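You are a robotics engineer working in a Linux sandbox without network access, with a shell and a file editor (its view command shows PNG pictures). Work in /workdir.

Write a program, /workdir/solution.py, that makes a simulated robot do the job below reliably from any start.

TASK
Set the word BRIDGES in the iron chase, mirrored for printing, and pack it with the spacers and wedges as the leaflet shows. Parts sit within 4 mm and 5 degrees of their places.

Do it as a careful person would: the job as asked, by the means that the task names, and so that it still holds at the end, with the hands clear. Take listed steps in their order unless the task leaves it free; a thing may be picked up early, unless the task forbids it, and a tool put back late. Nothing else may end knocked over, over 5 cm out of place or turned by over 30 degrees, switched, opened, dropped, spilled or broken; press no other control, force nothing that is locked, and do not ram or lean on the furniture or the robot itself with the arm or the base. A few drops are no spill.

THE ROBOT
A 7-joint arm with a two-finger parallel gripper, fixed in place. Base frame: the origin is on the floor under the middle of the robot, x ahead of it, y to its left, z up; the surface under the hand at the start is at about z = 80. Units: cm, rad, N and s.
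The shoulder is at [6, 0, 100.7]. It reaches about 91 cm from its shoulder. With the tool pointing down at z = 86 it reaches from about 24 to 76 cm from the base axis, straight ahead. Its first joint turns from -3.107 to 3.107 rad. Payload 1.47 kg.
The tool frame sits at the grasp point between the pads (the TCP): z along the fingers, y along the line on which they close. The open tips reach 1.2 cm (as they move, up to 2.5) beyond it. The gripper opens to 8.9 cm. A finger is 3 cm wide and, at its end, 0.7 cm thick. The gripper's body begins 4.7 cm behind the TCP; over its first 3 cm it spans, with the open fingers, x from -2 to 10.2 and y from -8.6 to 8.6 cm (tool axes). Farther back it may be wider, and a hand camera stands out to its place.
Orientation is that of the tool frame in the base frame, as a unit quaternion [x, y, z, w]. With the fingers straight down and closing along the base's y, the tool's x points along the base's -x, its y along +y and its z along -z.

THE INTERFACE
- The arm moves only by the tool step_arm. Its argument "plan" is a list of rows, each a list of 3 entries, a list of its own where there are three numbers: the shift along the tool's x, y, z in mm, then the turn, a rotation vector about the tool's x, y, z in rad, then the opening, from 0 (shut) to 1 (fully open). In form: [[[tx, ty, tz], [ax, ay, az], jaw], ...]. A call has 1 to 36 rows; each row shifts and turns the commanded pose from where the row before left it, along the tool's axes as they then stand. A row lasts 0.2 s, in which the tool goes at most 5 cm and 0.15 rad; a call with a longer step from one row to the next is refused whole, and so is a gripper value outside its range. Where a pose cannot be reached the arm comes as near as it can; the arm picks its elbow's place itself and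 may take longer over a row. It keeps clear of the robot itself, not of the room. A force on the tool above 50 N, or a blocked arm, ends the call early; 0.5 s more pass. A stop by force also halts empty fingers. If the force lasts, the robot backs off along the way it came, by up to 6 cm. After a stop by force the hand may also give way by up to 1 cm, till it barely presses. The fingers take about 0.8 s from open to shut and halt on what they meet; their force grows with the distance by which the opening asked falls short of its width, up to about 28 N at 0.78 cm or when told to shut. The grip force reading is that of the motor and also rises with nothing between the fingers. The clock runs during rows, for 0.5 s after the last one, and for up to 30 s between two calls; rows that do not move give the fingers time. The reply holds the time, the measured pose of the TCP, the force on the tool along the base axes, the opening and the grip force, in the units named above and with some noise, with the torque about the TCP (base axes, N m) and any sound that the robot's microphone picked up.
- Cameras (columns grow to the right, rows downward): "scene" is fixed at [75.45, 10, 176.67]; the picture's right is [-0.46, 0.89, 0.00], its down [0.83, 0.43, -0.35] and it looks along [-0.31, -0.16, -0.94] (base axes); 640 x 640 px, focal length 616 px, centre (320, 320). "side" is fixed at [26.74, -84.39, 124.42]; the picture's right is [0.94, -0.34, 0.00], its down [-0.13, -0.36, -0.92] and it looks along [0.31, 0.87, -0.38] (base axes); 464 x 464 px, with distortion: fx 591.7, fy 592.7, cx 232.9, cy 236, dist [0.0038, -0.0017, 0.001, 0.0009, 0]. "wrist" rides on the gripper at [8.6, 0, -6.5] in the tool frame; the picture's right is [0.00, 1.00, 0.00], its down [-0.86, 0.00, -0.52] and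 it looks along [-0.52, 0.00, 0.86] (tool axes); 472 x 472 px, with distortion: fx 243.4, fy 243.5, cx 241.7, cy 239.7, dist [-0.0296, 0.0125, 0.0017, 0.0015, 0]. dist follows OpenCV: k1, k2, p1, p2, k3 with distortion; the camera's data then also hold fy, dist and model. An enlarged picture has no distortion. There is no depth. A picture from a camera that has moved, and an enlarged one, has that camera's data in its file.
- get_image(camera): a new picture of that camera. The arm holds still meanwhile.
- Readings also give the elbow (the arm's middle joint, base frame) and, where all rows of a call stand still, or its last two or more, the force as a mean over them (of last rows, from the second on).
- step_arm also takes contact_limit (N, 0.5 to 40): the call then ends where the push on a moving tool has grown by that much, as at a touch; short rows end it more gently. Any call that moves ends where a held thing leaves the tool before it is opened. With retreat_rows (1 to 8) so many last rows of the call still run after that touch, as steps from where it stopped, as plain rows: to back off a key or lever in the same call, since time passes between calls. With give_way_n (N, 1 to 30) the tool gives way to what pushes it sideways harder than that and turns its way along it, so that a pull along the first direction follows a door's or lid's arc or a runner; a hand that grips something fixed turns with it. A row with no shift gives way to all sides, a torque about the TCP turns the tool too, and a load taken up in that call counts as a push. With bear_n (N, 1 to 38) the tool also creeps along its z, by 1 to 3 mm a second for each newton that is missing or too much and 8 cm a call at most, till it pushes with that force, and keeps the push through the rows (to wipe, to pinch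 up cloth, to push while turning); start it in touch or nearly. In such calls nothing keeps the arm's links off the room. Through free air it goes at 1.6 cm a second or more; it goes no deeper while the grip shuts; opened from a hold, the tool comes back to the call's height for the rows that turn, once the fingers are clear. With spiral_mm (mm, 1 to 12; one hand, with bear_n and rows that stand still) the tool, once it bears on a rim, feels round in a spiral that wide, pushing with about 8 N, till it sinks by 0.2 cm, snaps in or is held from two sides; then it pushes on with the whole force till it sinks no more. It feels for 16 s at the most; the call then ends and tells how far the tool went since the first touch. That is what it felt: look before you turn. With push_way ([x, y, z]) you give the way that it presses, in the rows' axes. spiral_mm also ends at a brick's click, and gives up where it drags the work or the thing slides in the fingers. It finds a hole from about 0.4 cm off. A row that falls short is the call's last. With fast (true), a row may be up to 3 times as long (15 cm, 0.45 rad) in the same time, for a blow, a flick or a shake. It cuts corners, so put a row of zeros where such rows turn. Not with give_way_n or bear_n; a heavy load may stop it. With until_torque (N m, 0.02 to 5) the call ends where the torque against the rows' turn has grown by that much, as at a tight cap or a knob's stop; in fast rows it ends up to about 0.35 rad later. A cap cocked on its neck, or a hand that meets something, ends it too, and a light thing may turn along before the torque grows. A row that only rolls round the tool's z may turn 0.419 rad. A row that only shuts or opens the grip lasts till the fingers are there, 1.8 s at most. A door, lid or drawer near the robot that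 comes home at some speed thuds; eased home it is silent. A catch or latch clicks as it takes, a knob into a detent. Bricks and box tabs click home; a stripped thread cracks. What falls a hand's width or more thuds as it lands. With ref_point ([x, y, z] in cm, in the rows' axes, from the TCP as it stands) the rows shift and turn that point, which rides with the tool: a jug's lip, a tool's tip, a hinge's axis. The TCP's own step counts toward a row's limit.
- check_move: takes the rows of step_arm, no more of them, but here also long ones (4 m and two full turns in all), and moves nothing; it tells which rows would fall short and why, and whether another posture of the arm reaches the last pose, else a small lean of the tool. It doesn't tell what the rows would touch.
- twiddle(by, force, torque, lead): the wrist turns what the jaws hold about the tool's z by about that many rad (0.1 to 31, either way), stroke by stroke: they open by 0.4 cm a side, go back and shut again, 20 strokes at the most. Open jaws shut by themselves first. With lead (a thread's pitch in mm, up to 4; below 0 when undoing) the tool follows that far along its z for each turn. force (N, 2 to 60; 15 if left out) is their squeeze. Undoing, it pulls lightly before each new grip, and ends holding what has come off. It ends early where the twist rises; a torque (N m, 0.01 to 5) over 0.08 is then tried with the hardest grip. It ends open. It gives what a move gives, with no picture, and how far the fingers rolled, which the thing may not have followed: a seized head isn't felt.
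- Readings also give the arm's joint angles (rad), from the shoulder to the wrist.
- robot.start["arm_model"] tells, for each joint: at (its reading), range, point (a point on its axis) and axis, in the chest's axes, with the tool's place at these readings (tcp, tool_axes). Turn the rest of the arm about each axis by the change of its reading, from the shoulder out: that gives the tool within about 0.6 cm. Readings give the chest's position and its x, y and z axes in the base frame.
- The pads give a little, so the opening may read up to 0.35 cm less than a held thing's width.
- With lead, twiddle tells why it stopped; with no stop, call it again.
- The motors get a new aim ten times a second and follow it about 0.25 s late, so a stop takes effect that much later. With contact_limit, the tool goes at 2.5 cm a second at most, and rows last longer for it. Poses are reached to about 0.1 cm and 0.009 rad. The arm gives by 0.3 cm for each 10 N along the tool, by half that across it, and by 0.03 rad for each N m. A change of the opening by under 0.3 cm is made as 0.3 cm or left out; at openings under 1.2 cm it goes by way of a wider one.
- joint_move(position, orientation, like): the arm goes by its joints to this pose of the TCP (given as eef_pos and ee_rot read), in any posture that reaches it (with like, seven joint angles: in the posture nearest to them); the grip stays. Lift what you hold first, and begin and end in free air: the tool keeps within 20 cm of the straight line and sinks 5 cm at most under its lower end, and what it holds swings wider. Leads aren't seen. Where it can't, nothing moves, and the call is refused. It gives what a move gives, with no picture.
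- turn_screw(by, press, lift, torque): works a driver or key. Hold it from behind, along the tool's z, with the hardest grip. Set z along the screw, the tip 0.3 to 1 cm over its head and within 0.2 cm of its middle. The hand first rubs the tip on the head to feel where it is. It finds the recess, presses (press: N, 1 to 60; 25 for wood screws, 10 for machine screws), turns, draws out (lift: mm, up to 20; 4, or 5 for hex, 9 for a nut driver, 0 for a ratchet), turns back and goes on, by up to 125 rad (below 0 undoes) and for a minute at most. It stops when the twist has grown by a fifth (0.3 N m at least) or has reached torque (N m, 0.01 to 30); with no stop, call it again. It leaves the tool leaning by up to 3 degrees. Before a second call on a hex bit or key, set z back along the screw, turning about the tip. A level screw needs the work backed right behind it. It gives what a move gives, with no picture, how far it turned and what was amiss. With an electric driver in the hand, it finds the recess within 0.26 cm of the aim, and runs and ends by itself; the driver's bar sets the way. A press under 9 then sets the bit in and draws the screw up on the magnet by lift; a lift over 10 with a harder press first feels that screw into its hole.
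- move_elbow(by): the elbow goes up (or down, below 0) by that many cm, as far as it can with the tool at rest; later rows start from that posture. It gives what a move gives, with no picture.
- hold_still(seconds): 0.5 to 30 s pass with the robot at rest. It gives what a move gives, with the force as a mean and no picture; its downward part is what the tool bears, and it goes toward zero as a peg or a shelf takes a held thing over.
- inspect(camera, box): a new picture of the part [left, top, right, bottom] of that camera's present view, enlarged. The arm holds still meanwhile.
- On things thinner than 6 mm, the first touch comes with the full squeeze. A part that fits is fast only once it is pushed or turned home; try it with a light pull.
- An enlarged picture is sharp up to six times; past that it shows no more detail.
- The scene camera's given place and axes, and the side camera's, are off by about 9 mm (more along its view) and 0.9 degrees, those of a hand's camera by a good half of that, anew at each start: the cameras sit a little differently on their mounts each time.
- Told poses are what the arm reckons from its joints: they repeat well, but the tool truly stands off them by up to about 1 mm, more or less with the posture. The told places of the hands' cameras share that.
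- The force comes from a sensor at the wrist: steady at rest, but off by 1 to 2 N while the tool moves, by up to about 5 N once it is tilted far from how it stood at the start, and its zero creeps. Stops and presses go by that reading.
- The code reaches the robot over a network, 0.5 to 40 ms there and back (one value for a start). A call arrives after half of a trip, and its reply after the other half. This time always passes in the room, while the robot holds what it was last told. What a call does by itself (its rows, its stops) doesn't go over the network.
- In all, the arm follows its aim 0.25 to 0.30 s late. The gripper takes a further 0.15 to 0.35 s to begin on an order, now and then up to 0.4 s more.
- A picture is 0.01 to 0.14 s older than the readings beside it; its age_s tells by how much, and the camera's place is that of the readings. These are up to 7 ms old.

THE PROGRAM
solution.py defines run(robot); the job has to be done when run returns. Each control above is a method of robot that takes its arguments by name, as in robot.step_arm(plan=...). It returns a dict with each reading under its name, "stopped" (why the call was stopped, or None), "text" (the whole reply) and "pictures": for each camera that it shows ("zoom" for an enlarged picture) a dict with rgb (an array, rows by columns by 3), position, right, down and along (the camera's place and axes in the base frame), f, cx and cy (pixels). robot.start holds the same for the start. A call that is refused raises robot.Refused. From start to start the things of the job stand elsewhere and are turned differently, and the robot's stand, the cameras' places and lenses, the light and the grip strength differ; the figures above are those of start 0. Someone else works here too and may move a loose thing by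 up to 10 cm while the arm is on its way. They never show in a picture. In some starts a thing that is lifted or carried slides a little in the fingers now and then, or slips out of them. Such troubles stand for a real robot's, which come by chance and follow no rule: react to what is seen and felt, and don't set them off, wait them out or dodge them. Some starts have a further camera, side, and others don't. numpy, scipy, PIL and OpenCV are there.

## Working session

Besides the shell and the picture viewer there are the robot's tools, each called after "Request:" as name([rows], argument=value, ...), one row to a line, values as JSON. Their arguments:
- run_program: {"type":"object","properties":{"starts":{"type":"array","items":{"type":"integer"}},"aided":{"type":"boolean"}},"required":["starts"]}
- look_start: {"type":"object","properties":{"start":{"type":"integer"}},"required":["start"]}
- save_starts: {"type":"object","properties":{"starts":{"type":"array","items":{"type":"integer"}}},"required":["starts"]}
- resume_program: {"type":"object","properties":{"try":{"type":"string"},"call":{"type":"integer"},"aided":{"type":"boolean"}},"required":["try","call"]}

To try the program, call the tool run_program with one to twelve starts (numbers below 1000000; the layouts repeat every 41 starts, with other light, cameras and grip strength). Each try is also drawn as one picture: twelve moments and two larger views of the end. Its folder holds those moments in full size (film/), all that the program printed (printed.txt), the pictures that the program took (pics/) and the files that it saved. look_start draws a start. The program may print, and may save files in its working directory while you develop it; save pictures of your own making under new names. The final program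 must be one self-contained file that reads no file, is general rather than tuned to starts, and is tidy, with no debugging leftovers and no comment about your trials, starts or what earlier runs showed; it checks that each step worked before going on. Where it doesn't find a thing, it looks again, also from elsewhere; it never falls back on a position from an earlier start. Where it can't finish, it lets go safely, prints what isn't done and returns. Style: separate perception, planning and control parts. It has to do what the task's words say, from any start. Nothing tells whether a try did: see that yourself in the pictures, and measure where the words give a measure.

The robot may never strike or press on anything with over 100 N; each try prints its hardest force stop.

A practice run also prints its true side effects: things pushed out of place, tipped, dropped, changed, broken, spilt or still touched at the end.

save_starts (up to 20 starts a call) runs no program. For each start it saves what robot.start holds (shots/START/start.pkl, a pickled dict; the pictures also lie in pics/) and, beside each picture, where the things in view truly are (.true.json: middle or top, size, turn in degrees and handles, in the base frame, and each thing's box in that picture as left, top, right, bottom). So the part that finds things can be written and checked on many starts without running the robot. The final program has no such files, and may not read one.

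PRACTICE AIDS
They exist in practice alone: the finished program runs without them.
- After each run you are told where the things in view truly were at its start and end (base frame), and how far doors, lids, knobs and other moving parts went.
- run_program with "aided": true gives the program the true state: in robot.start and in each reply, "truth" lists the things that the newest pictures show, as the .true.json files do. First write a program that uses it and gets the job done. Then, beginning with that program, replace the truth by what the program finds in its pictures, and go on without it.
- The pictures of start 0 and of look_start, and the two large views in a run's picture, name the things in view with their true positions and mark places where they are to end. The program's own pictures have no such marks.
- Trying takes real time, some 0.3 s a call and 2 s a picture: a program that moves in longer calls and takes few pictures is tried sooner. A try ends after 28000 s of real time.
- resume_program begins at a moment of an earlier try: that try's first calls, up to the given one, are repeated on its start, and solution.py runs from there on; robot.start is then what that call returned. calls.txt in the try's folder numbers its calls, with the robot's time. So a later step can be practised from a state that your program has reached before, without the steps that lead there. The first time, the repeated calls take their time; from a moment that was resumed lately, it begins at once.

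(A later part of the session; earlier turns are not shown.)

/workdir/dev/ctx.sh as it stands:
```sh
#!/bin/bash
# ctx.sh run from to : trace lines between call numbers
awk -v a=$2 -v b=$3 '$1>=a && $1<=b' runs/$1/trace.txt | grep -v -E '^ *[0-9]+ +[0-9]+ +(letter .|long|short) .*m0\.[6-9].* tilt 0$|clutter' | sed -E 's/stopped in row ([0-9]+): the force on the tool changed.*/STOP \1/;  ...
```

```bash
cd /workdir && grep -h 'lim None' runs/013_*/trace.txt | sed -E 's/ +/ /g'| cut -c1-200; dev/ctx.sh 013_start2 108 160 150 | grep -v -E 'push|snug'; dev/ctx.sh 013_start2 414 420; dev/ctx.sh 013_start2 736 790 250| grep -v -E 'push|snug'
```

```text
 157 182 > 16r lim None at [52.3, 2.93, 88.54] F [0.3, -0.1, -0.3] gap 0.0 stopped in row 7: the held thing left the tool; the commanded pose is now the measured one
 465 598 > 25r lim None at [55.95, -32.73, 88.27] F [-0.2, -0.1, 0.0] gap 0.0 stopped in row 1: the held thing left the tool; the commanded pose is now the measured one
 117 138 > 14r lim None at [64.11, -6.01, 88.66] F [0.1, 0.0, 0.0] gap 0.0 stopped in row 11: the held thing left the tool; the commanded pose is now the measured one
 113 133 > 11r lim 4 at [65.64, -27.67, 84.89] F [-0.1, 0.2, 0.0] gap 2.49 
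 115 135 gap 1.29 open 2.5 stance [ 65.65 -27.67 87.92 1.57 0. -0. ] q [-0.7 0.8 0.3 1.2 -0.3 1.2 -1.9]
 115 135 set_in far spacer
 117 138 > 14r lim None at [64.11, -6.01, 88.66] F [0.1, 0.0, 0.0] gap 0.0 stopped in row 11: the held thing left the tool; the commanded pose is now 
 118 139 SETBACK the long spacer slipped out
 118 139 SETBACK the long spacer slipped out
 118 139 recover long spacer
 119 140 survey
 137 154 short wedge [ 54.39 -21.52 83.38] yaw 162 tilt 2 m0.58/6 true-off [-0.01 0.08 -0.02] yaw 163.0 tilt 0
 137 154 letter D [47.75 29.4 81.96] yaw 86 tilt 27 m0.71/23 true-off [-0.05 0. 0.06] yaw 86.0 tilt 26
 137 154 long spacer [ 63.56 -11.25 83.39] yaw 85 tilt 4 m0.87/18 true-off [ 0.06 0.05 -0.01] yaw -95.0 tilt 4
 137 154 check_forme
 143 161 chase True [0.01 0.02] -0.0 m0.83
 143 161 FORME far spacer 7.27,-2.21,z0.71 [ 1. -4. -5.] NOT
 143 161 advance far spacer long spacer
 143 161 examine long spacer
 149 166 long spacer [ 63.53 -11.27 83.45] yaw 85 tilt 5 m0.81/19 true-off [0.03 0.03 0.05] yaw -95.0 tilt 4 2 views
 149 166 pick long spacer
 155 174 > 12r lim 4 at [63.46, -11.01, 86.0] F [0.2, 0.0, 0.1] gap 2.49 
 157 177 gap 1.32 open 2.5 stance [ 63.48 -11.04 89. 1.49 -0.08 -0.03] q [-0.6 0.5 0.5 1.7 -0.4 1. -1.4]
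 157 177 set_in far spacer
 160 179 held [ 0.03 -0. 0. ] [ 0. -0.1 -0. ] long spacer [63.94 -3.52 86.2 ] yaw -90 tilt 3 m0.92/10 true-off [0.04 0.08 0. ] yaw -90.0 tilt 4
 160 179 chase True [-0.03 0.03] 0.1 m0.81
 414 530 joint_move [-0. -0.4 0. 1.9 0. 1.7 0. ]
 414 530 advance letter D letter D
 414 530 snug letter D letter D
 414 530 push letter D
 418 537 > 8r lim 3 at [59.24, -5.94, 85.85] F [0.3, 0.0, 0.6] gap 0.0 STOP 8
 418 537 SETBACK the fingers met something beside the letter D
 418 537 SETBACK the fingers met something beside the letter D
 418 537 SETBACK the fingers met something beside the letter D
 418 537 recover chase
 419 538 check_forme
 737 972 > 2r lim 7 at [62.93, 5.06, 88.61] F [0.3, 0.4, -0.1] gap 0.0 
 738 975 > 14r lim 6 at [62.98, 5.07, 88.22] F [0.2, 0.5, 0.1] gap 0.0 STOP 11
 739 976 check_forme
 745 982 chase True [-0.03 0.01] -0.1 m0.84
 745 982 FORME far spacer 0.05,-0.02 [-4. -0. 0.] NOT | B 0.02,0.03 | R 0.00,0.03 | I 0.04,0.04 | D 0.05,-0.00 | G 0.01,0.04 | E 0.02,0.02 | S 0.04,0.02 | short spacer 0.04,0.06 | near spacer 0.03,-0.05 | long wedge 0.02,-0.05 | short wedge 0.17,-0.2
 745 982 advance far spacer long spacer
 749 987 > 8r lim 3 at [63.29, -4.07, 86.65] F [0.2, 0.2, 0.1] gap 0.0 STOP 3
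 749 987 SETBACK the fingers met something beside the long spacer
 749 987 SETBACK the fingers met something beside the long spacer
 749 987 SETBACK the fingers met something beside the long spacer
 749 987 recover chase
 750 989 check_forme
 756 994 chase True [0. 0.] -0.0 m0.84
 756 994 FORME far spacer 0.04,-0.04 [-5. -0. 0.] NOT | B 0.01,0.02 | R -0.00,0.02 | I 0.03,0.03 | D 0.05,0.00 | G 0.01,0.03 | E 0.03,0.02 | S 0.06,0.02 | short spacer 0.04,0.06 | near spacer 0.03,-0.05 | long wedge 0.00,-0.05 | short wedge -0.02,-0.
 756 994 advance far spacer long spacer
 756 994 examine long spacer
 762 999 long spacer [65.79 -4.06 82.66] yaw -90 tilt 0 m0.84/13 true-off [-0.01 0.04 -0.04] yaw -90.0 tilt 0 2 views
 762 999 pick long spacer
 762 999 False
 762 999 set_aside
 762 999 pick long spacer
 762 999 False
 762 999 SETBACK the long spacer cannot be taken
 762 999 SETBACK the long spacer cannot be taken
 762 999 recover long spacer
 763 1002 survey
 781 1015 check_forme
 787 1023 chase True [-0. -0.01] -0.0 m0.83
 787 1023 FORME far spacer 0.05,0.00 | B -0.01,0.02 | R -0.01,0.02 | I 0.03,0.03 | D 0.04,0.00 | G 0.01,0.03 | E 0.02,0.01 | S 0.04,0.02 | short spacer 0.04,0.06 | near spacer 0.03,-0.05 | long wedge 0.02,-0.05 | short wedge -0.06,-0.18 m0.46
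```

```bash
cd /workdir && wc -l src/*.py && cat build.py && cat src/job.py
```

```text
   80 src/control.py
  440 src/detect.py
  154 src/geometry.py
   35 src/hand.py
   12 src/head.py
  453 src/job.py
  231 src/parts.py
  341 src/planning.py
  184 src/vision.py
 1930 total
"""usage: build.py module... (files in src/ or paths) -> solution.py"""
import sys,re,os
mods='head geometry hand parts vision detect planning control job'.split()+[f'dev/{m}.py' for m in sys.argv[1:]]
out=[]
for m in mods:
    s=open(m if os.path.exists(m) and m.endswith('.py') else f'src/{m}.py').read()
    s=re.sub(r'^from \w+ import \*\n','',s,flags=re.M)
    out.append(s.strip('\n'))
open('solution.py','w').write('\n\n\n'.join(out)+'\n')
import py_compile; py_compile.compile('solution.py',cfile='/tmp/x.pyc',doraise=True); print(len(open('solution.py').readlines()),'lines')
from control import *
# ======================================================================================
# The job
# ======================================================================================

TABLE = 80.0    # about
TRIES = 9       # for each slot


class Setback(Exception):
    """A step did not work; the job goes on after a new look."""


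class Mover:
    """Takes the hand, and the part in it, round the things of the scene."""

    def __init__(self, arm, scene):
        self.arm, self.scene = arm, scene
        self.part = self.grip = None

    def body(self):
        hand = hand_boxes(self.arm.gap)
        return hand + self.part.shape.boxes.placed(inverse(self.grip.hold)) if self.part else hand

    def follow(self, way, **how):
        """Returns whether the way was free; a part that is no longer in the fingers is a setback."""
        arrived = self.arm.follow(way, **how)
        if self.part:
            if not arrived:
                self.arm.set_gap(0)
            if self.arm.gap < self.grip.width - 0.45:
                lost, self.part = self.part, None
                lost.pose = self.arm.tool @ inverse(self.grip.hold)
                self.scene.parts.remove(lost)
                raise Setback(lost, f'the {lost.shape.name} slipped out')
            self.part.pose = self.arm.tool @ inverse(self.grip.hold)
        return arrived

    def go(self, tool, **how):
        return self.follow([stance_of(tool, self.arm.aim[3])], **how)

    def shift(self, by, **how):
        return self.follow([self.arm.aim + np.r_[by, 0, 0, 0]], **how)

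    def travel(self, goal, then=()):
        """Goes to a stance by a free route, if there is one from whose end the stances in then are in reach."""
        bench = self.scene.bench
        level = (bench.chase.pose[2, 3] if bench else TABLE) + (3.3 if self.part else 5)
        ways = routes(self.arm.aim, goal, self.body(), self.scene.obstacles(self.part), level)
        for way in itertools.islice(ways, 3):
            if self.arm.can_follow([*way, *then]):
                if not self.follow(way, step=3.0 if self.part else 4.5):
                    raise Setback(None, f'the arm was stopped: {self.arm.reply["stopped"]}')
                return True
        return False

    def unwind(self):
        """Takes the arm's plain posture, high over the near part of the table."""
        hub = np.array([40, 0, TABLE + 36, 0, 0, 0])
        if self.travel(hub):
            self.arm.unwind(hub)

    def rise(self, height):
        """Goes up along the pads."""
        way = way_out(self.arm.tool)
        return self.shift(way * height / way[2], step=1.2)


class Scout:
    """Takes the wrist camera about and keeps the scene up to date."""

    def __init__(self, mover):
        self.mover, self.arm, self.scene = mover, mover.arm, mover.scene
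        self.lens = Lens(self.arm.robot.start['pictures']['wrist'], self.arm.tool)
        self.chance = np.random.default_rng(0)

    def snap(self, point, radius):
        """A view of the surroundings of a point from where the hand is."""
        local = carry(inverse(self.arm.tool @ self.lens.mount), point)
        half = np.clip(radius / local[2] * self.lens.focal, 45, self.lens.size.min() / 2)
        middle = np.clip(local[:2] / local[2] * self.lens.focal + self.lens.centre, half, self.lens.size - half)
        return View(self.arm.picture('wrist', [*(middle - half), *(middle + half)]), self.arm.tool, self.arm.gap, self.lens)

    def aim_at(self, point, way, distance, headings=None, over=None):
        """Brings the camera to where it sees a point along about a way, with the hand over a height."""
        if headings is None:
            headings = [self.arm.aim[3], *np.radians([-135, -90, -45, 0, 45, 90, 135])]
        obstacles = self.scene.obstacles()
        if over:
            obstacles += Boxes.spanning((-100, 200, -150, 150, 0, over - 1.5))
        stances = viewpoints(point, way, distance, headings, self.lens.mount, self.arm.aim, self.mover.body(), obstacles,
                             self.scene.blockers_at(point))
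        return any(self.mover.travel(stance) for stance in itertools.islice(stances, 0, 24, 4))

    def look(self, point, ways, distance, radius, **how):
        return [self.snap(point, radius) for way in ways if self.aim_at(point, way, distance, **how)]

    def find_bench(self):
        """Finds the board, the chase and the leaflet from high up, and fits the camera's place on the hand."""
        self.scene.clutter = Boxes.spanning((25, 200, -150, 150, 0, TABLE + 24))
        views = []
        for x, ys in ((58, (-22, 0, 22)), (48, (40, 0, -40)), (68, (-30, 0, 30))):
            for y in ys:
                views += self.look(np.array([x, y, TABLE]), [-Z], 42, np.inf, headings=[0.0], over=TABLE + 30)
            bench = find_bench(views, TABLE) if views else None
            if bench and min(thing.match for thing in vars(bench).values()) > LIKELY:
                break
        else:
            return False
        self.scene.bench, self.scene.clutter, middle = bench, Boxes(), bench.chase.centre
        for heading, way, distance in ((90, (0.1, 0, -1), 30), (90, (0.2, -0.55, -1), 21), (90, (0.1, 0.25, -1), 21),
                                       (0, (0.5, 0, -1), 22), (0, (0.05, 0, -1), 22), (-90, (0.1, -0.25, -1), 21),
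                                       (-90, (0.2, 0.55, -1), 21), (-90, (0.1, 0, -1), 30)):
            views += self.look(middle, [way], distance, 13.5, headings=[np.radians(heading)], over=bench.table + 8)
        calibrate(bench, views)
        return bench.chase.match > LIKELY

    def survey(self, middle, half_size, spacing=15, distance=38):
        """Looks an area over for the parts that are not known.  Returns whole-frame views of it too."""
        scene, views, wide = self.scene, [], []
        xs, ys = (np.linspace(-half, half, int(np.ceil(2 * half / spacing - 0.4)) + 1) for half in half_size)
        over = scene.bench.table + 29 if distance > 30 else scene.bench.table + 10
        for k, y in enumerate(ys if self.arm.aim[1] < middle[1] else ys[::-1]):
            for x in xs[::-1 if k % 2 else 1]:
                point = np.array([middle[0] + x, middle[1] + y, scene.bench.chase.pose[2, 3]])
                if self.aim_at(point, -Z, distance, headings=[0.0] if distance > 30 else None, over=over):
                    views.append(self.snap(point, 0.55 * distance))
                    wide += [self.snap(point, np.inf)] if not len(scene.parts) else []
        if views:
            for part in list(scene.parts):
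                self.confirm(part, views)
            plan = Plan(views, middle, np.array(half_size) + 0.3 * distance, scene.bench.table, scene.bench.leaflet.solid)
            found, litter = find_parts(without(PARTS, scene.parts), views, plan, scene.bench, scene.parts)
            scene.parts += found
            if wide:
                scene.litter, scene.clutter = litter, find_clutter(wide, scene.bench, scene.parts)

    def survey_all(self):
        shift = self.chance.uniform(-4, 4, 3) if self.scene.parts else 0
        self.survey(self.scene.bench.chase.centre + shift, (14, 40))

    def search_round(self, point):
        self.survey(point + self.chance.uniform(-1.5, 1.5, 3), (8, 8), 9, 27)

    def confirm(self, part, views):
        """Fits a part anew in those views that show it, and forgets it if they show that it is gone."""
        blockers = self.scene.blockers(part)
        views = best_views(views, part.centre + 0.5 * Z, min(part.shape.radius, 3), 4, blockers)
        if len(views) > 1:
            fitted = track(part, views, blockers, self.scene.bench)
            if fitted.match < SURE:
                fitted = max(fitted, track(part, views, blockers, self.scene.bench, 1), key=lambda t: t.match)
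            if fitted.match > LIKELY:
                part.adopt(fitted)
            elif fitted.match < DOUBTFUL:
                self.scene.parts.remove(part)

    def examine(self, part, open_shapes):
        """Looks closely at a part and its neighbours.  It may turn out to be another of the open shapes, or gone."""
        scene, out = self.scene, unit(part.centre * [1, 1, 0])
        side = 0.4 * np.cross(Z, out)
        ways = [0.35 * out + side - Z, 0.1 * out - side - Z]
        if part.shape.kind == 'letter' and part.pose[2, 2] < 0.5:
            face = unit(part.pose[:3, 2 if part.pose[2, 2] > -0.5 else 0] * [1, 1, 0])
            ways = [0.8 * face - Z, -0.8 * face - Z, 0.4 * np.cross(Z, face) - Z]
        views = self.look(part.centre, ways, 17 + part.shape.radius, 5.5 + 0.7 * part.shape.radius)
        if not views:
            raise Setback(None, f'there is no view of the {part.shape.name}')
        best = recognise(part, [s for s in open_shapes if s.kind == 'letter'], views, scene)
        if best.match < LIKELY:
            scene.parts.remove(part)
            raise Setback(part, f'the {part.shape.name} is not where it was')
        for other in scene.others(part):
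            if other.shape is best.shape is not part.shape:
                other.shape = part.shape
        part.adopt(best)
        for other in scene.others(part):
            if other.boxes.gaps(part.boxes, 4).min() < 4:
                self.confirm(other, views)
        return views

    def refit_chase(self, views):
        """Fits the chase anew and takes the parts in it along.  Returns whether it is still about where it was."""
        scene, chase = self.scene, self.scene.bench.chase
        blockers = solids_of(scene.parts)
        fitted = judge(fit(chase, views, [0.4, 0.3, 0.2, 0.12, 0.1], [0.3, 0.3, 0, 0, 0, 0.03], blockers), views, blockers)
        if fitted.match > LIKELY:
            self.move_chase(fitted)
        return fitted.match > LIKELY

    def move_chase(self, fitted):
        chase = self.scene.bench.chase
        for part in self.scene.parts:
            if part is not self.mover.part and self.scene.in_chase(part):
                part.pose = fitted.pose @ inverse(chase.pose) @ part.pose
        chase.adopt(fitted)

    def check_forme(self, slots):
        """Looks at the chase and at all that is in it, and into the slots of parts that are not known."""
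        bench = self.scene.bench
        side = np.sign(self.arm.aim[3])
        ways = [(0.5, -0.25 * side, -1), (0.03, 0.25 * side, -1)]
        views = self.look(bench.chase.centre, ways, 21, 12.5)
        if not self.refit_chase(views):
            wide = self.look(bench.chase.centre, ways, 38, np.inf, over=bench.table + 29)
            found = find_chase(wide, bench.board) if wide else None
            if not found or found.match < LIKELY:
                raise Setback(None, 'the chase is not to be seen')
            self.move_chase(Thing(CHASE, shifted(found.pose, Z * (bench.chase.pose[2, 3] - found.pose[2, 3]))))
            views = self.look(bench.chase.centre, ways, 21, 12.5)
            self.refit_chase(views)
        for part in [part for part in self.scene.parts if self.scene.in_chase(part, 1)]:
            self.confirm(part, views)
        for slot in [slot for slot, part in assign(slots, self.scene).items() if part is None]:
            guess = track(Thing(slot.shape, bench.chase.pose @ slot.place), views, self.scene.blockers(), bench, 1)
            self.scene.parts += choose([guess], [slot.shape], boxes_of(self.scene.parts), SURE)

    def check_hold(self):
        """Looks at the part in the fingers and at what lies under it.  Returns the view."""
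        part, grip = self.mover.part, self.mover.grip
        view = self.snap(part.centre, np.inf if part.shape.radius > 3 or self.scene.in_chase(part, 3) else 6)
        part.adopt(fit_held(part, view))
        grip.hold = inverse(part.pose) @ self.arm.tool
        return view


class Compositor:
    """Sets the parts one after another and checks each."""

    def __init__(self, robot):
        self.arm, self.scene, self.slots = Arm(robot), Scene(), layout()
        self.mover = Mover(self.arm, self.scene)
        self.scout = Scout(self.mover)

    @property
    def chase(self):
        return self.scene.bench.chase

    def open_slots(self):
        """The slots that are not filled as they should be, in their order, each with its part or None."""
        return {slot: part for slot, part in assign(self.slots, self.scene).items()
                if part is None or not slot.is_filled_by(part, self.chase)}

    def work(self):
        """Does the job.  Returns what is not done."""
        self.arm.opening = 0
        self.mover.shift(Z * max(TABLE + 34 - self.arm.aim[2], 0))
        self.mover.unwind()
        if not self.scout.find_bench():
            return ['the chase was not found']
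        self.scout.survey_all()
        tries = dict.fromkeys(self.slots, 0)
        while self.open_slots():
            slot, part = next(iter(self.open_slots().items()))
            tries[slot] += 1
            if tries[slot] > TRIES:
                break
            try:
                if self.arm.wound_up:
                    self.mover.unwind()
                self.advance(slot, part)
            except Setback as setback:
                self.recover(*setback.args)
        return [f'the {slot.name} is not in its place' for slot in self.open_slots()]

    def advance(self, slot, part):
        """Takes the next step towards filling a slot."""
        open_slots = self.open_slots()
        strays = [other for other in open_slots.values() if other and other is not part and self.scene.in_chase(other, 1.5)
                  and not any(s.is_near(other, self.chase) for s in open_slots if open_slots[s] is other)]
        if part is None:
            self.scout.survey_all()
        elif slot.is_near(part, self.chase):
            self.snug(part, slot)
            self.scout.check_forme(self.slots)
        elif strays:
            self.set_aside([strays[0]], self.scout.examine(strays[0], [s.shape for s in open_slots]))
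        else:
            views = self.scout.examine(part, [s.shape for s in open_slots])
            if part.shape is slot.shape:
                if self.pick(part, setting_grips(part, slot, self.scene), views):
                    self.set_in(slot)
                    self.snug(part, slot)
                    self.scout.check_forme(self.slots)
                else:
                    loose = [other for other in open_slots.values() if other and other.boxes.gaps(part.boxes, 6).min() < 6]
                    self.set_aside(sorted(loose, key=lambda other: np.linalg.norm(other.centre - part.centre)), views)

    def set_aside(self, parts, views):
        """Puts the first of the parts that can be taken on a free spot, upright if it can."""
        for part in parts:
            if self.pick(part, staging_grips(part, self.scene), views):
                return self.put_down()
        raise Setback(parts[0], f'the {parts[0].shape.name} cannot be taken')

    def pick(self, part, grips, views):
        """Lifts a part with the first of the grips that the arm can reach.  Returns False if there is none."""
        mover, arm = self.mover, self.arm
        for grip in itertools.islice(grips, 6):
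            pose = (part.turned() if grip.turned else part).pose
            tool = pose @ grip.hold
            back = way_out(tool) * (3 + np.ptp(part.boxes.corners()[..., 2]) / 4)
            if mover.travel(stance_of(shifted(tool, back)), [stance_of(tool)]):
                break
        else:
            return False
        part.pose = pose
        arm.set_gap(grip.opening)
        view, blockers = self.scout.snap(part.centre, 4 + part.shape.radius), self.scene.blockers(part)
        part.adopt(track(part, [*views, view], blockers, self.scene.bench))
        if judge(Thing(part.shape, part.pose), [view], blockers, 0.1).match < DOUBTFUL:
            self.scene.parts.remove(part)
            raise Setback(part, f'the {part.shape.name} is no longer there')
        if np.linalg.norm((part.pose @ grip.hold - tool)[:3, 3]) < 0.5:
            tool = squared(part.pose @ grip.hold, tool)
        mover.go(shifted(tool, back))
        if not mover.go(tool, step=0.35, limit=4):
            raise Setback(part, f'the fingers met something beside the {part.shape.name}')
        if not -0.45 < arm.set_gap(0) - grip.width < 0.3:
            arm.set_gap(grip.opening)
            raise Setback(part, f'the fingers did not close on the {part.shape.name} as they should')
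        mover.part, mover.grip = part, Grip(inverse(pinched(part, arm.tool, grip)) @ arm.tool, grip.width, grip.opening)
        mover.shift(3 * Z, step=1.0)
        return True

    def let_go(self, opening):
        self.mover.part = None
        self.arm.set_gap(opening)
        self.mover.rise(3.2)

    def put_down(self):
        """Puts the part in the fingers on a free spot."""
        mover, part, grip = self.mover, self.mover.part, self.mover.grip
        self.scout.check_hold()
        options = (pose for _, landing in landings(part, [grip])
                   for pose in itertools.islice(rests(part, grip, landing, self.scene), 0, 24, 6))
        for pose in itertools.islice(options, 16):
            if mover.travel(stance_of(shifted(pose @ grip.hold, 2.5 * Z)), [stance_of(pose @ grip.hold)]):
                break
        else:
            pose = shifted(part.pose, Z * (self.scene.bench.table - part.boxes.lowest()))
        self.lower(part.boxes.lowest() - part.shape.boxes.placed(pose).lowest())
        part.pose = settled(part)
        self.let_go(grip.width + 1.2)

    def lower(self, depth, limit=2.0):
        """Goes down till a touch, which is expected after a depth.  Returns how much deeper than that it came."""
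        before = self.arm.tool[2, 3]
        if depth < 0.6 or self.mover.shift(-Z * (depth - 0.5), step=0.35, limit=limit + 1):
            self.mover.shift(Z * (before - depth - 0.5 - self.arm.tool[2, 3]), step=0.08, limit=limit)
        return before - self.arm.tool[2, 3] - depth

    def set_in(self, slot):
        """Takes the part in the fingers into the chase, up against its neighbour, and lets it go."""
        mover, part, grip = self.mover, self.mover.part, self.mover.grip

        def tool_at(height, offset=(0, 0)):
            return self.chase.pose @ slot.on_way_in(height, offset) @ grip.hold

        if not mover.travel(stance_of(tool_at(3.0))):
            raise Setback(None, f'there is no way to the place of the {slot.name}')
        planned = grip.hold
        if not self.scout.refit_chase([self.scout.check_hold()]):
            raise Setback(self.chase, 'the chase is not where it was')
        if not slot.allows(planned, grip.hold):
            raise Setback(None, f'the {slot.name} has slid in the fingers')
        across = np.cross(Z, slot.slide)[:2] if np.any(slot.slide) else Y[:2]
        for offset in (0, 0.2, -0.2):
            mover.go(tool_at(3.0, offset * across))
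            if mover.go(tool_at(max(slot.dip, 0.6), offset * across), step=0.25, limit=2.5):
                break
            mover.shift(Z * 0.8)
        else:
            raise Setback(self.chase, f'something is in the way of the {slot.name}')
        if np.any(slot.slide):
            mover.go(tool_at(slot.dip, offset * across), step=0.1, limit=2)
            way = self.chase.pose[:3, :3] @ slot.slide
            mover.shift(way * (0.3 * bool(slot.tilt) - np.dot(slot.entry, slot.slide[:2])), step=0.06, limit=1.3)
            if slot.tilt:
                end = carry(part.pose, np.zeros(3)) + way * slot.shape.size[0] / 2
                mover.go(turned_about(pose_of(self.arm.aim), end, np.cross(way, Z) * slot.tilt), step=0.1, turn=0.01, limit=3)
        height = part.pose[2, 3] - self.chase.pose[2, 3] - CHASE_FLOOR
        if not slot.drop:
            self.lower(height)
        self.let_go(grip.width + 0.5)

    def snug(self, part, slot):
        """Pushes a part that stands near its place up to it, or presses a wedge down, with the shut fingers."""
        shift = slot.error(part, self.chase)[0]
        if slot.shape.kind == 'wedge':
            top = carry(part.pose, Z * part.shape.size[2])
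            self.fingertips_over(top, 0.8)
            self.lower(0.8 + max(shift[2], 0), limit=6)
            self.mover.rise(2.5)
            part.pose = shifted(part.pose, -Z * shift[2])
            return
        sideways = shift[0] < -0.2 and slot.shape is not LONG_SPACER
        if shift[1] < -0.15 or not sideways:
            self.push(part, Y, 0.25 - shift[1])
            part.pose = shifted(self.chase.pose @ slot.place, self.chase.pose[:3, 0] * shift[0])
        else:
            self.push(part, X, -shift[0])
            part.pose = shifted(part.pose, -self.chase.pose[:3, 0] * shift[0])

    def fingertips_over(self, point, height):
        """Brings the shut fingers over a point, their flat backs facing the chase's long sides."""
        self.arm.set_gap(0)
        ahead = self.chase.pose[:3, 1]
        tools = [hold_at(point + height * Z, sign * ahead, -Z, 0) for sign in (1, -1)]
        stances = sorted((stance_of(tool) for tool in tools), key=lambda s: abs(s[3] - self.arm.aim[3]))
        if not any(self.mover.travel(stance) for stance in stances):
            raise Setback(None, 'there is no way to the chase')

    def push(self, part, way, distance):
        """Slides a part along a way in the chase's frame, with the fingertips just over the wall."""
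        spot, run_up = pushing_spot(part, way, self.scene)
        self.fingertips_over(spot, 2.2)
        if not self.mover.shift(-2.2 * Z, step=0.35, limit=3):
            raise Setback(self.chase, f'the fingers met something beside the {part.shape.name}')
        way = self.chase.pose[:3, :3] @ way
        if self.mover.shift(way * (run_up + distance - 1.1), step=0.2, limit=2):
            self.mover.shift(way * 1.1, step=0.05, limit=1.2)
        self.mover.follow([self.arm.aim + np.r_[-0.5 * way + Z * rise, 0, 0, 0] for rise in (0, 2.5)], step=1.2)

    def recover(self, doubted, reason):
        """Frees the hand after a setback and looks again for the thing that is in doubt."""
        print(f'Looking again: {reason}.')
        try:
            self.mover.rise(3)
            if self.mover.part:
                self.put_down()
            if doubted and doubted is not self.chase:
                self.scout.search_round(doubted.centre)
            if doubted is self.chase or (doubted and self.scene.in_chase(doubted, 6)):
                self.scout.check_forme(self.slots)
        except Setback as setback:
            print(f'That failed too: {setback.args[1]}.')

    def withdraw(self):
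        """Lets go of what is still held and takes the hand clear."""
        if self.mover.part:
            self.put_down()
        self.mover.travel(np.array([42, 0, TABLE + 28, self.arm.aim[3], 0, 0]))


def run(robot):
    compositor = Compositor(robot)
    try:
        undone = compositor.work()
        compositor.withdraw()
    except Setback as setback:
        undone = [setback.args[1]]
    print(f'Not done: {"; ".join(undone)}.' if undone else 'BRIDGES is set and packed.')
```

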